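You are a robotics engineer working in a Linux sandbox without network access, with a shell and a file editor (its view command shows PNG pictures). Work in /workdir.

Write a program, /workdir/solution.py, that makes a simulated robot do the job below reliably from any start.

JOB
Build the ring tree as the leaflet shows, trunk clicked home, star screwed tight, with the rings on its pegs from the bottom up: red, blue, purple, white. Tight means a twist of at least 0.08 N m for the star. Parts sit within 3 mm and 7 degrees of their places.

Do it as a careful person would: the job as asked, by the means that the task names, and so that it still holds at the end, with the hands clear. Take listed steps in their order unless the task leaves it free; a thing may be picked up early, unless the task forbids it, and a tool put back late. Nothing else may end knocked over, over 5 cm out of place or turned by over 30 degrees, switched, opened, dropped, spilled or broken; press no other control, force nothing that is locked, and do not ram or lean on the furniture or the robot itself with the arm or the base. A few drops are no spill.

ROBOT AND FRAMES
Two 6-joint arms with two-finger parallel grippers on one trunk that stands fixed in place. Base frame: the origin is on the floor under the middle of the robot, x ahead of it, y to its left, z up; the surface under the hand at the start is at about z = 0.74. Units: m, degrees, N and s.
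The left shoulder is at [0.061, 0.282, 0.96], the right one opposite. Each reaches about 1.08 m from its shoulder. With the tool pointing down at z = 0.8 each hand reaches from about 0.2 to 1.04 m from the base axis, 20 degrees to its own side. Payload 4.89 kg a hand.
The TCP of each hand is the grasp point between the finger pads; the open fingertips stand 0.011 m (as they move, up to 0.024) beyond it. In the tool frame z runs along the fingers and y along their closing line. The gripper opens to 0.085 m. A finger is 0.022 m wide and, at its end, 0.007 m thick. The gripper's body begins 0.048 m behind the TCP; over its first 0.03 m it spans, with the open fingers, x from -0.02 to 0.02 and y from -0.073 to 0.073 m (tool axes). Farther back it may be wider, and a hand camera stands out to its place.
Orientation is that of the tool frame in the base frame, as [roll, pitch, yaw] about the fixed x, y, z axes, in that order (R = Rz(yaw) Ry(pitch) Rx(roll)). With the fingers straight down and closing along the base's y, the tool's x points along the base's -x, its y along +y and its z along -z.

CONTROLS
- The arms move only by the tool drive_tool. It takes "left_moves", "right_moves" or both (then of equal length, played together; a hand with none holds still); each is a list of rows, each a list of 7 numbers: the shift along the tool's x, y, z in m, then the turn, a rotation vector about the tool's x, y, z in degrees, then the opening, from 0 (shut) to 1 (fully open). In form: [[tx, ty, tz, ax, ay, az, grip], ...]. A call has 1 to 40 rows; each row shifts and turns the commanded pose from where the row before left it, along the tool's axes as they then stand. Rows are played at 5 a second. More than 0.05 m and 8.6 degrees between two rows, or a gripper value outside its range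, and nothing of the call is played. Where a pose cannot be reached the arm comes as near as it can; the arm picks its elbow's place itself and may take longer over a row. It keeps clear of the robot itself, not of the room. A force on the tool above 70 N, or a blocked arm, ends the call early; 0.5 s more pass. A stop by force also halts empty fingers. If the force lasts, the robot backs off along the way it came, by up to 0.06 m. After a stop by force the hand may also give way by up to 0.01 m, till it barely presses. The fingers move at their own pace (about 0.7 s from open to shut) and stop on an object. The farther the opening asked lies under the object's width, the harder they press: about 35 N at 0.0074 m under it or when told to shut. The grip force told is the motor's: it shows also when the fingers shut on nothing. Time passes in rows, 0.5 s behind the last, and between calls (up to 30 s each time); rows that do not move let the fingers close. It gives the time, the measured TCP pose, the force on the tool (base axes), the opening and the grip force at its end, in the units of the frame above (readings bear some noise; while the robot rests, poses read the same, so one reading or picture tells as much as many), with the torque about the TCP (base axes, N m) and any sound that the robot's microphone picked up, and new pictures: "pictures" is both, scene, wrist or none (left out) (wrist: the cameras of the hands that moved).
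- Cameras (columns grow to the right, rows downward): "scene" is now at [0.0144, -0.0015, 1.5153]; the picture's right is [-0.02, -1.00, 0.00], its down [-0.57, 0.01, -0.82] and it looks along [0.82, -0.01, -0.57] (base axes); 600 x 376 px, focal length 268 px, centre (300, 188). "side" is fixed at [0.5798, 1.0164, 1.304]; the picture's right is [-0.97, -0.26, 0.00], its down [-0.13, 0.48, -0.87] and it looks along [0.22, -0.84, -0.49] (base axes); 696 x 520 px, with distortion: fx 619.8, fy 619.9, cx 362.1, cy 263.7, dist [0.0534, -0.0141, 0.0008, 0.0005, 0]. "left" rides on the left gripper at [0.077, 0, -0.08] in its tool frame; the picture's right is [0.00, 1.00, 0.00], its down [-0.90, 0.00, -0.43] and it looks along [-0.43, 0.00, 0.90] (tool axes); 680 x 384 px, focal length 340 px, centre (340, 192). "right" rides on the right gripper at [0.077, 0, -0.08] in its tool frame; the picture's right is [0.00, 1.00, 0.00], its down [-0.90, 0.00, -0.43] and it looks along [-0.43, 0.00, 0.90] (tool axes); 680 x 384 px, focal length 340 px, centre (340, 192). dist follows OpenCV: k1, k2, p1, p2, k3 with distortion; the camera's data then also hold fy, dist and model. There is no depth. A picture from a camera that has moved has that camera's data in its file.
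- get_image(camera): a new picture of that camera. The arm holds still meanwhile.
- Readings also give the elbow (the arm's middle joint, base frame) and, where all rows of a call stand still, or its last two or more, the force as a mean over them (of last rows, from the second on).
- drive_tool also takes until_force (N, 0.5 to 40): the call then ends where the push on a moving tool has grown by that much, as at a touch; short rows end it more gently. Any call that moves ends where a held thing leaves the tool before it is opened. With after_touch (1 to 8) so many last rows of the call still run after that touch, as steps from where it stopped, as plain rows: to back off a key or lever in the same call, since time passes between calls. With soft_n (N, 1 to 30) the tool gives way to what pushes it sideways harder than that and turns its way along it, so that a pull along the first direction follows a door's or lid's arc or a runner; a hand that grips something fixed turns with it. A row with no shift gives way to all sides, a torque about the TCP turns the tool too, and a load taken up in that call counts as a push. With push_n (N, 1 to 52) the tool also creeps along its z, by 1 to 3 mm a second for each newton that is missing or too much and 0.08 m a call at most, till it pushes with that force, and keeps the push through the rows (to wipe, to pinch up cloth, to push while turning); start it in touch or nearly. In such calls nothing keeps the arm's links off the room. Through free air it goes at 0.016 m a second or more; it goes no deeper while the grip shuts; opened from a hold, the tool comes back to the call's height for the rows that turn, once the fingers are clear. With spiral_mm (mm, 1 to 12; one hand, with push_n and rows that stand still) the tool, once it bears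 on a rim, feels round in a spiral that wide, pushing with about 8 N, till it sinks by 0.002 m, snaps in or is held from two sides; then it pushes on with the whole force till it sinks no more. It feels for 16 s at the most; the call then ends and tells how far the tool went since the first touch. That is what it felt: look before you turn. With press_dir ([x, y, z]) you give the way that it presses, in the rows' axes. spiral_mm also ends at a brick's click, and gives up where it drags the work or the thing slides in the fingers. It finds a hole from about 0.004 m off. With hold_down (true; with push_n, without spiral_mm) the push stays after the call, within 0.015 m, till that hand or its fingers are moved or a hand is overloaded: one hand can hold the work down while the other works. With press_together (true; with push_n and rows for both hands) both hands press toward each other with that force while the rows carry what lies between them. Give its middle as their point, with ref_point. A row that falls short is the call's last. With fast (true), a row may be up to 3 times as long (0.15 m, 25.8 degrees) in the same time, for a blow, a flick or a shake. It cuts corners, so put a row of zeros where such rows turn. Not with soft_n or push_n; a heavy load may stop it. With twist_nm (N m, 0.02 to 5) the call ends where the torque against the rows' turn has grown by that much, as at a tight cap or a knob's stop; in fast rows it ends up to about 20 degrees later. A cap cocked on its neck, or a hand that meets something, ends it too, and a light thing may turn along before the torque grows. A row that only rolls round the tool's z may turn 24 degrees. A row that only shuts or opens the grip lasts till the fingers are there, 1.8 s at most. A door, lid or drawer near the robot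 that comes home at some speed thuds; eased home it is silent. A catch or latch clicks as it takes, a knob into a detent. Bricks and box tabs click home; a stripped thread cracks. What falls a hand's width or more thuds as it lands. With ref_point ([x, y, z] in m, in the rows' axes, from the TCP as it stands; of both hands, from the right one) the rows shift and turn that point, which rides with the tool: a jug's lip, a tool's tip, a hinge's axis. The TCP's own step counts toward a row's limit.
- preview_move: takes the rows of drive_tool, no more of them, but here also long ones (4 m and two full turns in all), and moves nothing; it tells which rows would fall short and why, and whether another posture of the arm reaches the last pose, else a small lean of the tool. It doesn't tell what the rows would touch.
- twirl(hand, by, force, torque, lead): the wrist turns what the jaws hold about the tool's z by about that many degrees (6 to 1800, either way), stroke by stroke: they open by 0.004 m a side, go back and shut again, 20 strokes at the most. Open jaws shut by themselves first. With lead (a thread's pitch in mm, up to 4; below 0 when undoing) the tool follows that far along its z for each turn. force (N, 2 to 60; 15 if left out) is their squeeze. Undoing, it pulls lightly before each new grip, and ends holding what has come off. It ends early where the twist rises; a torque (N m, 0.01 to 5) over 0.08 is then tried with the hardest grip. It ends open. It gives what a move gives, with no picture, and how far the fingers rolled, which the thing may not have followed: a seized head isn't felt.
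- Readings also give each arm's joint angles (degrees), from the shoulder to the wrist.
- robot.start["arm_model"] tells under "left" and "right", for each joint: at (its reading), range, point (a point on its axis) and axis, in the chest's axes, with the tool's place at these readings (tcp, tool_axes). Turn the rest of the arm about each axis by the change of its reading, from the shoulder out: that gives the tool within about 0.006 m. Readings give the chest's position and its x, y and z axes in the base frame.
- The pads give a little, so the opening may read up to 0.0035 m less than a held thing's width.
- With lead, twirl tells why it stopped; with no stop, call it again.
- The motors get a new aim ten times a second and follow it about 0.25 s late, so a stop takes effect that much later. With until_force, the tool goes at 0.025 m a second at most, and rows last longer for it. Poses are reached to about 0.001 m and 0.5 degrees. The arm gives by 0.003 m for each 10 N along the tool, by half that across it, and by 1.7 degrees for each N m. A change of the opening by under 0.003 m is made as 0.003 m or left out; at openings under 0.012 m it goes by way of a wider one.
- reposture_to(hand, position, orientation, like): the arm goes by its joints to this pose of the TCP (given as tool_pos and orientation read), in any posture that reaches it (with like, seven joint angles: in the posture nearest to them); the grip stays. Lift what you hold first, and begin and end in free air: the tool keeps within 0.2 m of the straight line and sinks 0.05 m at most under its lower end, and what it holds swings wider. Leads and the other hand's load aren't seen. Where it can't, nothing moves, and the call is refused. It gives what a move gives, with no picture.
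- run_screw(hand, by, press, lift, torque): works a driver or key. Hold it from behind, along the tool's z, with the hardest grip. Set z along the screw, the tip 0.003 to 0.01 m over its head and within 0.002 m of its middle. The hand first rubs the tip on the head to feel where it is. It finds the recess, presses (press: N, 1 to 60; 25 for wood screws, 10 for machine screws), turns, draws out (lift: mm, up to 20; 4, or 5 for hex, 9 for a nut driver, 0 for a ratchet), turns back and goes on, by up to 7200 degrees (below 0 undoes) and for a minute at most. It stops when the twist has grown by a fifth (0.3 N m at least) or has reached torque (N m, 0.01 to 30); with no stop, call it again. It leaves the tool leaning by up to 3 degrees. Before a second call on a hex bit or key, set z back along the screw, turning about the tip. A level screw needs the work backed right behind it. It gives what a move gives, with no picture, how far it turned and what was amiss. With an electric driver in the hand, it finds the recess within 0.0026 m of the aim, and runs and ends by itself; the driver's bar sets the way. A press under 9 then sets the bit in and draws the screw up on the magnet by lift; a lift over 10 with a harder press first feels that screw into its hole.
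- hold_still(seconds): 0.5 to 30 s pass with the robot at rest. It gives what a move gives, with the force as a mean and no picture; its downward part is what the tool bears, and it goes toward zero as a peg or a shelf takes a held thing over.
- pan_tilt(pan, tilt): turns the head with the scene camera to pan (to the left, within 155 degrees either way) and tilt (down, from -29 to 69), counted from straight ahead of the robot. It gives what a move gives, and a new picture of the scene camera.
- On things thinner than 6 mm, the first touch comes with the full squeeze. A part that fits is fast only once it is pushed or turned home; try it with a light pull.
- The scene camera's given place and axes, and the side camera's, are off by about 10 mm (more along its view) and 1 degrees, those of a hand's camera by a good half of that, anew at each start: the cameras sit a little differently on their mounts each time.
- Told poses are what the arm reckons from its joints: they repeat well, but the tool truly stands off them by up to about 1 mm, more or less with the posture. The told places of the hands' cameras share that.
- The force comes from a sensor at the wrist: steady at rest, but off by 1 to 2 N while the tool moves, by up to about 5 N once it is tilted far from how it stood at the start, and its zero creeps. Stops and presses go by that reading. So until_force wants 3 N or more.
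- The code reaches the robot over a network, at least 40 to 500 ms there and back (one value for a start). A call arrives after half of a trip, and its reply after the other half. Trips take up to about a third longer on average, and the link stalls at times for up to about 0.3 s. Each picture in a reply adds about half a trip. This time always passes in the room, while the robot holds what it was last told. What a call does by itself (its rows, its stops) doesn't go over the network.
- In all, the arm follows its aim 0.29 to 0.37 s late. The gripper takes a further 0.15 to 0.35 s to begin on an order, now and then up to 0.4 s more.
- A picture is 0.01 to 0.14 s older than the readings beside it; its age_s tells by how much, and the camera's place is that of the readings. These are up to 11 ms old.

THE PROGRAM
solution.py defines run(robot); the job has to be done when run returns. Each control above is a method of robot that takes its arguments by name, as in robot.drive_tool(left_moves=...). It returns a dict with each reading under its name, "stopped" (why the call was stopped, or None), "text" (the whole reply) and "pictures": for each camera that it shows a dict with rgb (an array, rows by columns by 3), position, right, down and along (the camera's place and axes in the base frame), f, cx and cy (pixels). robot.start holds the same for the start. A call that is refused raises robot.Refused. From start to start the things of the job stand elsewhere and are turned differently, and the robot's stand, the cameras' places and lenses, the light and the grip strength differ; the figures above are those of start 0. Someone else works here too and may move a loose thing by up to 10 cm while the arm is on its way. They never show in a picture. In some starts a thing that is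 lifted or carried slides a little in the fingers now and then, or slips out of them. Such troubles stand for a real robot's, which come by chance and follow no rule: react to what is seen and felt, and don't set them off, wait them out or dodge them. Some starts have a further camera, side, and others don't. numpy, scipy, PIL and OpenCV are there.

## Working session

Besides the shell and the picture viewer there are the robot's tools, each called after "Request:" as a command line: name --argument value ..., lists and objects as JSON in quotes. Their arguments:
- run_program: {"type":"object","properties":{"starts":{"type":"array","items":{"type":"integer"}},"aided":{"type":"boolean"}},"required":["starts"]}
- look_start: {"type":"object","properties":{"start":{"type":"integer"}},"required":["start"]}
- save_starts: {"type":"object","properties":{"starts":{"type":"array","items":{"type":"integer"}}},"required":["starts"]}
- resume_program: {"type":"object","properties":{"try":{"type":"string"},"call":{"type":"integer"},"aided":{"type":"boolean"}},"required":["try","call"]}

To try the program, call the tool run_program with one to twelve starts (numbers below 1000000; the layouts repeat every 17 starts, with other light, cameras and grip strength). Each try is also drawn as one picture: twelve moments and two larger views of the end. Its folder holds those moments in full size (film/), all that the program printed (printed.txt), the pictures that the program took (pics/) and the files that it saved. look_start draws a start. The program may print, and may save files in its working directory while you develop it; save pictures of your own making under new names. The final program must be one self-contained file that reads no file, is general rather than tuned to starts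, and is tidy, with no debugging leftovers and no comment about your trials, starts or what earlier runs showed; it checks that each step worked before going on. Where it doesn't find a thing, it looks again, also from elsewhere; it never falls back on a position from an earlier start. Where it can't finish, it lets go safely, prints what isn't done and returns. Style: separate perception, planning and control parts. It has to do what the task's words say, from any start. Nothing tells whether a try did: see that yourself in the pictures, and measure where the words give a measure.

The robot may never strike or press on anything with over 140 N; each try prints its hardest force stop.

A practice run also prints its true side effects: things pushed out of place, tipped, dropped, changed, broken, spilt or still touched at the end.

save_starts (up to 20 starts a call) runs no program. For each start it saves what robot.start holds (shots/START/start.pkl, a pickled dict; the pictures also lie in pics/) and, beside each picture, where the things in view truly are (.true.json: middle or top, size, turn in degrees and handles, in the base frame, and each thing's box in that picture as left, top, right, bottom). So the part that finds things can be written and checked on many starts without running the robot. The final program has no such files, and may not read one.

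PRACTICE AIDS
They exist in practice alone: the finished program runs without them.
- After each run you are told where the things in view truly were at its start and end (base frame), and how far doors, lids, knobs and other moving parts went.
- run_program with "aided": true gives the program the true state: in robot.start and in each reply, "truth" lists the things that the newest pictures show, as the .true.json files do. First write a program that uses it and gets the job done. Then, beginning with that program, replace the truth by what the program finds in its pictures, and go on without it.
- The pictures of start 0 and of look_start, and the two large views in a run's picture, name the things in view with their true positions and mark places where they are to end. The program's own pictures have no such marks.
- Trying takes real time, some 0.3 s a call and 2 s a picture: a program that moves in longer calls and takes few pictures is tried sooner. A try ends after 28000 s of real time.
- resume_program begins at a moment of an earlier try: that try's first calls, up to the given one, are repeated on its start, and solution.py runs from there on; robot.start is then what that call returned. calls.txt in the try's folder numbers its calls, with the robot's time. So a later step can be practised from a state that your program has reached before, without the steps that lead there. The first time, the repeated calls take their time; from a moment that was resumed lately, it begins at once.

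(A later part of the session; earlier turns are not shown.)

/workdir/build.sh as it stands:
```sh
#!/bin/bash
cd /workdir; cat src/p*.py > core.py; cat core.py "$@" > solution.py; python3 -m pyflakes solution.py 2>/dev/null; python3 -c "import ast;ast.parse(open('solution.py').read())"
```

```bash
cd /workdir && cat src/p4_grasps.py
```

```text
# ---- grasps

@dataclass(eq=False)
class Grasp:
    """A way to hold a part; one that isn't final serves only to put it down on the table again."""
    pose: np.ndarray
    width: float
    cost: float
    opening: float
    final: bool = True

    def load(self, part):
        """Points on a part that is held this way, in the tool frame."""
        return apply(inverse(self.pose), part.shape.sparse_skin)


def pinch(width, bottom, top, tilt, roll=0, cost=0.0, frame=np.eye(4)):
    """A grasp on a frame's z axis between two heights, with the tool tilted toward its x."""
    tool, tip = aim(0, tilt, roll), fingertip(width)
    pad = apply(tool, [(x, 0, tip - back) for x in np.linspace(-PAD_HALF_WIDTH, PAD_HALF_WIDTH, 12)
                       for back in np.linspace(0, PAD_LENGTH, 20)])
    height = bottom - pad[:, 2].min()
    pose = frame @ shift(-pad[pad[:, 2] + height <= top, 0].mean(), 0, height) @ tool
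    return Grasp(pose, width, cost + abs(tilt) / 60 + roll / 900, min(FULL_OPENING, width + 0.018))


def centred(tool, nominal):
    """The tool's pose in a part's frame, once the pads have drawn the part to their middle."""
    miss = inverse(nominal) @ tool
    return nominal @ shift(miss[0, 3], 0, miss[2, 3]) @ turn("y", math.degrees(math.asin(miss[0, 2])))


def bough_grasps(kind):
    """Across the plate; by a peg, to draw a far bough nearer; and by its faces, if it has fallen on its side."""
    options = [pinch(0.03, 0.002, PLATE_HEIGHT, tilt, roll, offset / 0.07, shift(-offset))
               for offset in (0, 0.012, 0.025, 0.04, 0.055) if offset < BOUGH_LENGTHS[kind] / 2 - 0.02
               for tilt, roll in ((0, 0), (15, 0), (28, 0), (40, 0), (0, 180), (20, 180), (40, 180))]
    for grasp in options:
        from_lens = np.linalg.norm(apply(inverse(grasp.pose @ NOMINAL_MOUNT), shape_of(kind).skin), axis=1).min()
        grasp.cost += 0.8 * ramp(from_lens, 0.045, 0.02)
    options += [pinch(0.0164, 0.0115, 0.019, 40, roll, 4 + abs(swing) / 40, shift(x) @ turn("z", 90 + swing))
                for x in peg_offsets(kind) for swing in (0, -20, 20, -40, 40) for roll in (0, 180)]
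    by_faces = [pinch(0.0115, 0.019, 0.03, tilt, roll, 1 + abs(x) / 0.03, shift(x, -0.015, 0.0058) @ turn("x", -90))
                for x in (0, -0.03, 0.03) if abs(x) < max(0.01, BOUGH_LENGTHS[kind] / 2 - 0.045)
                for tilt in (0, -25, 25) for roll in (0, 180)]
    return options + [replace(grasp, opening=0.023, final=False) for grasp in by_faces]


def trunk_grasps():
    """Across the trunk, with the tool square to it or pointing toward its foot."""
    return [pinch(0.014, 0.002, 0.014, tilt, roll, abs(along - 0.09) / 0.1 - tilt / 36 + 1 - roll / 450,
                  inverse(lying("trunk")) @ shift(along - TRUNK_LENGTH / 2) @ turn("z", 180))
            for along in (0.09, 0.115, 0.14, 0.17, 0.195) for tilt in (0, 22, 45) for roll in (0, 180)]


def star_grasps():
    """By its sides or its faces, to turn it round or stand it up; by its faces from above, to screw it on."""
    sideways = [pinch(0.031, 0.002, 0.016, tilt, roll, 0.5, inverse(lying("star")) @ shift(-0.012) @ turn("z", 180))
                for tilt in (48, 38, 25, 0, -25, -45) for roll in (0, 180)]
    by_faces = [pinch(0.0088, 0.031, 0.06, tilt, roll) for tilt in (35, 50) for roll in (0, 180)]
    on_edge = [pinch(0.0088, 0.001, 0.02, tilt, roll, 1, shift(z=STAR_MIDDLE - 0.004) @ turn("y", -76))
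               for tilt in (0, -25) for roll in (0, 180)]
    return ([pinch(0.0088, 0.031, 0.06, 0)] + [replace(grasp, opening=0.066, final=False) for grasp in sideways]
            + [replace(grasp, final=False) for grasp in by_faces + on_edge])


def wheel_grasps(kind):
    """For a bead or ring that stands on its rim: across it, or by its faces."""
    radius, _, height = shape_of(kind).high
    frame = shift(-radius, 0, height / 2) @ turn("y", 90)
    options = [pinch(2 * radius, radius - 0.003, radius + 0.004, 0, roll, 1.5, frame) for roll in (0, 180)]
    options += [pinch(height, 2 * radius - 0.008, 2 * radius, tilt, roll, 2, frame @ turn("z", 90))
                for tilt in (0, 25) for roll in (0, 180)]
    return [replace(grasp, opening=grasp.width + 0.012, final=False) for grasp in options]


@cache
def grasps_of(kind):
    """The ways to hold a part, with the tool's pose in the part's frame; the easiest first."""
    if kind == "base":
        options = [pinch(0.048, 0.023, SOCKET_TOP, tilt, roll) for tilt in (0, 20, 35, 48) for roll in (0, 180)]
    elif kind == "bead":
        options = [pinch(0.032, 0.006, BEAD_HEIGHT, tilt, roll) for tilt in (0, 22, 40, 47, 60) for roll in (0, 180)]
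        options += wheel_grasps(kind)
    elif kind == "ring":
        options = [pinch(0.0232, bottom, 0.0095, tilt, roll, cost) for bottom, cost in ((0.002, 0), (0.0042, 2))
                   for tilt in (0, 15, 28, 42, 55) for roll in (0, 180)] + wheel_grasps(kind)
    else:
        options = {"trunk": trunk_grasps, "star": star_grasps}.get(kind, lambda: bough_grasps(kind))()
    skin = shape_of(kind).skin
    return sorted((grasp for grasp in options
                   if gap_to_hand(apply(inverse(grasp.pose), skin), grasp.opening, FINGER_BOXES) > 0.005),
                  key=lambda grasp: grasp.cost)


def tugs(part):
    """Ways to pinch a part from any side, however it lies, well enough to draw it over the table."""
    skin = part.skin
    spots, azimuths = [part.middle], range(0, 360, 15)
    if is_long(part.kind):
        axis, half = part.pose[:3, 2 if part.kind == "trunk" else 0], np.ptp(part.shape.skin, axis=0).max() / 2
        spots = [part.middle + sign * (half - inset) * axis for sign in (1, -1) for inset in (0.018, 0.036)]
        azimuths = [bearing(sign * axis) + swing for sign in (1, -1) for swing in (0, -10, 10, -20, 20)]
    for spot, azimuth, short in itertools.product(spots, azimuths, (0,) if is_long(part.kind) else (0, 0.005, 0.009)):
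        frame = shift(*spot[:2], skin[:, 2].min()) @ turn("z", azimuth) @ shift(-short)
        local = apply(inverse(frame), skin)
        pinched = local[np.abs(local[:, 0]) < PAD_HALF_WIDTH]
        (_, _, top), (_, side, height) = pinched.max(axis=0), (pinched.min(axis=0) + pinched.max(axis=0)) / 2
        width, frame = np.ptp(pinched[:, 1]), inverse(part.pose) @ frame @ shift(y=side)
        for tilt, roll in itertools.product((0, 25, 42, 55, 66), (0, 180)) if width < 0.06 else ():
            grasp = pinch(width, max(0.002, height - 0.006), top, tilt, roll, 20 * width + 70 * short, frame)
            grasp.opening = round(width + 0.011, 3)
            if gap_to_hand(apply(inverse(grasp.pose), part.shape.skin), grasp.opening) > 0.002:
                yield grasp


# ---- the leaflet's steps

HOVER, STAGING = 0.012, 0.05


@dataclass(eq=False)
class Seat:
    """Where a part is to go: onto a host, which it first meets at the height entry, or onto the table."""
    kind: str
    place: np.ndarray
    entry: float = 0.0
    host: Part = None

    @property
    def pose(self):
        return self.place if self.host is None else self.host.pose @ self.place

    @property
    def screws(self):
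        return self.kind == "star" and self.host is not None

    @property
    def threads(self):
        return self.kind in BOUGH_LENGTHS and self.host is not None

    @property
    def tips(self):
        """Whether the part is put down at a slant, from which it tips over onto its underside."""
        return toppled(self.kind, self.pose)

    @property
    def turns(self):
        return symmetries("ring" if self.screws else self.kind)

    @property
    def grasps(self):
        return [grasp for grasp in grasps_of(self.kind) if grasp.final or self.host is None]


@dataclass(frozen=True)
class Step:
    """A part to go on the base, on the trunk at a level, or on a bough's peg (level 0 or 1)."""
    kind: str
    host: str
    level: int = 0
    colour: str = ""

    @property
    def name(self):
        return f"{self.colour} {self.kind}".strip()

    def __str__(self):
        return f"{self.name} on the {self.host}"

    def seat(self, tree):
        host = next(part for part in tree if part.kind == self.host)
        if self.kind == "trunk":
            return Seat(self.kind, shift(z=SOCKET_FLOOR), SOCKET_TOP - SOCKET_FLOOR, host)
        if self.kind == "ring":
            peg = shift(peg_offsets(self.host)[self.level], 0, PLATE_HEIGHT)
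            return Seat(self.kind, peg, PEG_TOP - PLATE_HEIGHT, host)
        if self.kind == "star":
            return Seat(self.kind, shift(z=TRUNK_LENGTH + THREAD_LENGTH), STUD_LENGTH - THREAD_LENGTH, host)
        height = SOCKET_TOP - SOCKET_FLOOR + self.level * (BEAD_HEIGHT + PLATE_HEIGHT)
        height += BEAD_HEIGHT * (self.kind in BOUGH_LENGTHS)
        return Seat(self.kind, shift(z=height) @ turn("z", 90 * self.level), TRUNK_LENGTH + STUD_LENGTH - height, host)


def leaflet_steps():
    yield Step("trunk", "base")
    for level, bough in enumerate(BOUGH_LENGTHS):
        yield Step("bead", "trunk", level)
        yield Step(bough, "trunk", level)
        yield from (Step("ring", bough, peg, RING_COLOURS[level]) for peg in range(len(peg_offsets(bough))))
    yield Step("star", "trunk")


STEPS = list(leaflet_steps())
KIT = Counter(["base", *(step.kind for step in STEPS)])


# ---- moving a part to a seat

@dataclass(eq=False)
class Plan:
    """A hand takes a part, turned by twin, from the approach pose on, and puts it on its seat, turned by turned."""
    part: Part
    seat: Seat
    cost: float
    side: str
    grasp: Grasp
    twin: np.ndarray
    approach: np.ndarray
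    turned: np.ndarray
    drags: bool = False


def crowding(gap):
    return 1.5 * float(ramp(gap, 0.008, TIGHT))


def best_option(options, rate):
    """The cheapest of (cost, option), once rate has added its cost to each; rate gives None for a bad one."""
    best = None
    for cost, option in sorted(options, key=lambda entry: entry[0]):
        if best and best[0] <= cost:
            break
        rated = rate(option)
        if rated and (best is None or cost + rated[0] < best[0]):
            best = (cost + rated[0], option, *rated[1:])
    return best


def cheapest(plans):
    return min((plan for plan in plans if plan), key=lambda plan: plan.cost, default=None)


def plan_pick(space, part, grasp):
    """The best way to close this grasp on a part: (cost, its twin turn, the pose to approach from), or None."""
    options = []
    for twin in symmetries(part.kind, flipped=True):
        tool = part.pose @ twin @ grasp.pose
        joints = joints_for(space.side, tool) if tool[2, 2] < -0.3 and abs(tool[2, 1]) < 0.85 else None
        if joints is not None:
            options.append((strain(joints) + 3 * abs(tool[2, 1]), twin))

    def rate(twin):
        way = space.way_out(part.pose @ twin @ grasp.pose, grasp.opening, load=grasp.load(part))
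        return way and (crowding(way[1]), way[0])

    return best_option(options, rate)


def plan_place(space, seat, grasp):
    """The best way to lower a part held with this grasp onto its seat: (cost, its turn there), or None."""
    options = []
    for turned in seat.turns:
        tool = seat.pose @ turned @ grasp.pose
        ends = [joints_for(space.side, raised(tool, height)) for height in (0, seat.entry + STAGING)]
        if tool[2, 2] < 0.05 and all(joints is not None for joints in ends):
            options.append((max(map(strain, ends)), turned))

    def rate(turned):
        tool = seat.pose @ turned @ grasp.pose
        gap = space.gap_along(tool, raised(tool, seat.entry + STAGING), grasp.opening)
        return gap >= TIGHT and space.way_out(tool, grasp.opening) and (crowding(gap),)

    return best_option(options, rate)


def parked(side):
    return joints_for(side, shift(0.38, 0.40 if side == "left" else -0.34, 1.10) @ aim(0, 0))


@dataclass(eq=False)
class Scene:
    """The tree so far, the loose parts, the leaflet, the area that the parts were laid out on, and failed holds."""
    tree: list
    loose: list
    leaflet: np.ndarray
    area: ConvexHull
    failures: Counter = field(default_factory=Counter)

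    def space(self, side, without=None, seat=None, other_joints=None):
        """The room for an arm, leaving out a part that it holds and what lies right under its seat."""
        points = skins(self.tree + self.loose, without)
        if seat is not None and seat.host is not None:
            local = apply(inverse(seat.pose), points)
            points = points[(local[:, 2] > 0.001) | (np.linalg.norm(local[:, :2], axis=1) > 0.035)]
        return Space(side, points, self.leaflet, parked(other_side(side)) if other_joints is None else other_joints)

    def changed(self, part, pose):
        """This scene with a part moved, and the part as it then is."""
        moved = replace(part, pose=pose)
        tree, loose = ([moved if other is part else other for other in parts] for parts in (self.tree, self.loose))
        return replace(self, tree=tree, loose=loose), moved

    def after(self, step, part):
        """This scene once a step is done with that part."""
        return replace(self, tree=[*self.tree, Part(step.kind, step.seat(self.tree).pose)],
                       loose=[other for other in self.loose if other is not part])

    def has(self, step):
        """Whether the part of a step is on the tree."""
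        return any(part.kind == step.host for part in self.tree) and any(
            part.kind == step.kind and distance(part.pose, step.seat(self.tree).pose) < 0.015 for part in self.tree)

    def wanted(self):
        """How many parts of each kind aren't on the tree yet."""
        return KIT - Counter(part.kind for part in self.tree)

    def missing(self):
        """How many of those have to be found."""
        return self.wanted() - Counter(part.kind for part in self.loose)

    def name_rings(self):
        colours = Counter(RING_COLOURS * 2) - Counter(part.colour for part in self.tree)
        name_colours([part for part in self.loose if part.kind == "ring"], list(colours.elements()))

    def parts_for(self, step):
        """The loose parts that would do for a step, nearest to the tree first."""
        return sorted((part for part in self.loose if (part.kind, part.colour) == (step.kind, step.colour)),
                      key=lambda part: distance(part.pose, self.tree[0].pose))

    def holds(self, grasps):
        """Each grasp with each hand, as (cost, (side, grasp)); failures of it and of that hand add to its cost."""
        by_hand = Counter(side for side, _ in self.failures.elements())
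        return [(grasp.cost + 0.15 * self.failures[side, grasp] ** 3 + 0.02 * by_hand[side] ** 3, (side, grasp))
                for grasp in grasps for side in SIDES]

    def picker(self, part):
        space = cache(lambda side: self.space(side, part))
        return cache(lambda side, grasp: plan_pick(space(side), part, grasp))

    def placer(self, part, seat):
        space = cache(lambda side: self.space(side, part, seat))
        return cache(lambda side, grasp: plan_place(space(side), seat, grasp))

    def direct(self, part, seat, pick=None, place=None):
        """The best plan that takes a part to its seat in one go, or None."""
        pick, place = pick or self.picker(part), place or self.placer(part, seat)

        def rate(hold):
            return pick(*hold) and place(*hold) and (pick(*hold)[0] + place(*hold)[0],)

        best = best_option(self.holds(seat.grasps), rate)
        return best and Plan(part, seat, best[0], *best[1], *pick(*best[1])[1:], place(*best[1])[1])

    def spots(self, footprint):
        """The points of a grid at which a footprint lies within the area."""
        low, high, edges = self.area.min_bound, self.area.max_bound, self.area.equations
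        spots = np.mgrid[low[0]:high[0]:0.015, low[1]:high[1]:0.015].reshape(2, -1).T
        return spots[((spots[:, None] + footprint) @ edges[:, :2].T + edges[:, 2]).max(axis=(1, 2)) < 0.005]

    def free_places(self, part, rest, tree):
        """Poses in which a part would rest on a free spot of the table, clear of that tree too; the handiest first."""
        others = cKDTree(skins(tree + self.tree + self.loose, part)[:, :2])
        options = []
        for yaw in range(0, 360 // len(symmetries(part.kind)) if lean(rest) < 1 else 360, 30):
            footprint = thinned(apply(turn("z", yaw) @ rest, part.shape.skin) * (1, 1, 0), 0.015)[:, :2]
            spots = self.spots(footprint)
            gaps = np.minimum(others.query(spots[:, None] + footprint, distance_upper_bound=0.05)[0].min(axis=1), 0.05)
            costs = (np.abs(spots[:, 0] - 0.7) + 0.3 * np.linalg.norm(spots - part.middle[:2], axis=1) - 4 * gaps
                     + 0.2 * ramp(np.linalg.norm(spots - tree[0].middle[:2], axis=1), 0.25, 0.1))
            options += [(costs[k], yaw, spots[k]) for k in np.flatnonzero(gaps > 0.022)]
        tried = []
        for _, yaw, spot in sorted(options, key=lambda option: option[0]):
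            if all(yaw != other_yaw or np.linalg.norm(spot - other) > 0.05 for other_yaw, other in tried):
                tried.append((yaw, spot))
                yield on_table(*spot, yaw) @ rest

    def relay(self, part, seat, later=None, stages=1):
        """The best plan that puts a part down where it can be taken on to its seat in the later scene; or None."""
        later = later or self
        pick, place, plans = self.picker(part), later.placer(part, seat), []
        if not (any(pick(*hold) for _, hold in self.holds(grasps_of(part.kind)))
                and any(place(*hold) for _, hold in self.holds(seat.grasps))):
            return None
        rest = laid(part.kind, part.pose) if stages > 1 else np.eye(4) if seat.screws else lying(part.kind)
        for pose in itertools.islice(self.free_places(part, rest, later.tree), 80):
            plan = self.direct(part, Seat(part.kind, pose), pick)
            scene, moved = later.changed(part, pose)
            onward = plan and (scene.direct(moved, seat, place=place) if stages == 1 else scene.relay(moved, seat))
            if onward:
                plans.append(replace(plan, cost=plan.cost + onward.cost + 1))
            if len(plans) * stages >= 5:
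                break
        return cheapest(plans)

    def shifted(self, part, rest):
        """A plan that puts a part, resting that way, on some free spot; or None."""
        pick = self.picker(part)
        plans = (self.direct(part, Seat(part.kind, pose), pick)
                 for pose in itertools.islice(self.free_places(part, rest, self.tree), 80))
        return cheapest(itertools.islice(filter(None, plans), 4))

    def untangling(self, part):
        """A plan that rights a part or takes one of its neighbours away; or None."""
        index = cKDTree(part.skin)
        gaps = {other: index.query(other.skin)[0].min() for other in self.loose}
        for other in sorted((other for other in gaps if gaps[other] < 0.05), key=gaps.get):
            if toppled(other.kind, other.pose):
                slanted = (raised(laid(other.kind, turn("x", slant)), 0.003) for slant in (40, 45, 52))
                plan = next(filter(None, (self.shifted(other, rest) for rest in slanted)), None)
            else:
                plan = other is not part and self.shifted(other, lying(other.kind))
            if plan:
                return plan
        return None

    def lanes(self, part):
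        """Poses to which a part could slide in a straight line; the roomiest first."""
        others = cKDTree(skins(self.tree + self.loose, part))
        outline, edges, options = thinned(part.skin, 0.005), self.area.equations, []
        least = min(TIGHT, others.query(outline)[0].min() - 0.001)
        for heading in circle(18):
            for length in np.arange(1, 16) * 0.01:
                move = shift(*(length * heading))
                if others.query(apply(move, outline))[0].min() < least:
                    break
                middle = apply(move, part.middle)[:2]
                outside = max(0.0, (edges[:, :2] @ middle + edges[:, 2]).max() + 0.02)
                shade = ramp(np.linalg.norm(middle - self.tree[0].middle[:2]), 0.22, 0.07)
                if length > 0.035:
                    options.append((shade + 20 * outside + abs(middle[0] - 0.7) + length, move @ part.pose))
        return [pose for _, pose in sorted(options, key=lambda option: option[0])]

    def dragging(self, part):
        """A plan that draws a part out of a place from which it can't be lifted; or None."""
        spaces, lanes = {side: self.space(side, part) for side in SIDES}, self.lanes(part)[:60:2]
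        scatter = np.random.default_rng(self.failures.total())

        def rate(hold):
            side, grasp = hold
            space, tool = spaces[side], part.pose @ grasp.pose
            way = space.way_out(tool, grasp.opening, least=GRAZING)
            for rank, pose in enumerate(lanes if way else ()):
                end = pose @ grasp.pose
                gap = space.gap_along(tool, end, grasp.opening, least=GRAZING)
                if gap >= GRAZING and space.way_out(end, grasp.opening):
                    return 3 * ramp(way[1], 0.006, GRAZING) + 0.1 * rank, way[0], pose
            return None

        best = best_option([(cost + 0.3 * self.failures.total() * scatter.random(), hold)
                            for cost, hold in self.holds(tugs(part))], rate)
        if best is None:
            return None
        cost, hold, approach, pose = best
        return Plan(part, Seat(part.kind, pose), cost, *hold, np.eye(4), approach, np.eye(4), drags=True)

    def plan(self, step):
        """The next move toward a step: one that does it, or one that lays its part ready; or None."""
        seat, parts = step.seat(self.tree), self.parts_for(step)
        plans = [self.direct(part, seat) for part in parts]
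        easy = [plan for plan in plans if plan and plan.cost < cheapest(plans).cost + 0.8]
        if easy and easy[0].cost < 3.5:
            return easy[0]
        return (cheapest([*plans, *(self.relay(part, seat) for part in parts[:2])])
                or cheapest(self.relay(part, seat, stages=2) for part in parts[:1] if not toppled(part.kind, part.pose))
                or cheapest(self.untangling(part) for part in parts[:2])
                or cheapest(self.dragging(part) for part in parts[:2]))

    # ---- looking ahead

    def in_the_way(self, site):
        """The loose parts that lie where the base would stand."""
        return [part for part in self.loose if np.linalg.norm(part.skin[:, :2] - site[:2, 3], axis=1).min() < 0.083]

    def within_reach(self, part):
        pick = self.picker(part)
        return any(pick(*hold) and pick(*hold)[0] < 1.5 for _, hold in self.holds(grasps_of(part.kind)))

    def timely_move(self, site):
        """A plan for a part that the tree, growing on that site, would put out of reach; or None."""
        scene, covered = self.changed(self.tree[0], site)[0], self.in_the_way(site)
        for step in STEPS:
            parts = scene.parts_for(step)
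            part = next((part for part in parts if part not in covered and scene.within_reach(part)), None)
            if parts and not part:
                part, seat = parts[0], step.seat(scene.tree)
                plan = self.relay(part, seat, scene) or self.relay(part, seat, scene, stages=2)
                if plan:
                    return plan
            scene = scene.after(step, part)
        return None

    def hardship(self, site):
        """How awkward the seats of a tree on that site would be to reach; infinite if one can't be."""
        covered = self.in_the_way(site)
        scenes = [replace(self, tree=[Part("base", site)], loose=[part for part in self.loose if part not in covered])]
        for step in STEPS[:-1]:
            scenes.append(scenes[-1].after(step, next(iter(scenes[-1].parts_for(step)), None)))
        total = 0.0
        for step, scene in zip(STEPS[::-1], scenes[::-1]):
            seat = step.seat(scene.tree)
            place = scene.placer(next(iter(scene.parts_for(step)), None), seat)
            best = best_option(self.holds(seat.grasps), lambda hold: place(*hold))
            if best is None:
                return math.inf
            total += best[0]
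        return total

    def site(self):
        """The base's pose for building, its x along the longest bough: where it is, or else near by; or None."""
        base = self.tree[0].pose
        sites = [shift(*(spot - base[:2, 3])) @ base for spot in self.spots(0.07 * circle(12))]
        sites = [site for site in sites if any(reaches_over(side, site[:3, 3] + 0.415 * UP) for side in SIDES)]
        sites.sort(key=lambda site: distance(site, base) + 0.08 * len(self.in_the_way(site)))
        for site in [base, *sites[:40:2]]:
            hardship, site = min(((self.hardship(option), option) for option in (site, site @ turn("z", 90))),
                                 key=lambda entry: entry[0])
            if hardship < math.inf:
                return site
        return None
```

```bash
cd /workdir && ./build.sh && cmp core.py solution.py && python3 - <<'EOF'
import ast,re,collections
s=open('solution.py').read(); t=ast.parse(s)
names=collections.Counter(re.findall(r'\w+',s))
defs=[n.name for n in ast.walk(t) if isinstance(n,(ast.FunctionDef,ast.ClassDef))]
tops=[x.id for n in t.body if isinstance(n,ast.Assign) for tg in n.targets for x in ast.walk(tg) if isinstance(x,ast.Name)]
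imps=[a.asname or a.name for n in t.body if isinstance(n,(ast.Import,ast.ImportFrom)) for a in n.names]
print('unused',[d for d in defs+tops+imps if names[d]<2])
EOF
grep -nE "open\(|pickle|truth|print\(|TODO|debug|start ?[0-9]" solution.py; python3 -m pyflakes solution.py 2>&1 | head
```

```text
unused ['run', '__str__']
2765:        print("The ring tree is built, its trunk clicked home and its star tight.")
2768:        print(f"Stopped because {trouble}. Not done:", "; ".join(undone))
python3.13: No module named pyflakes
```

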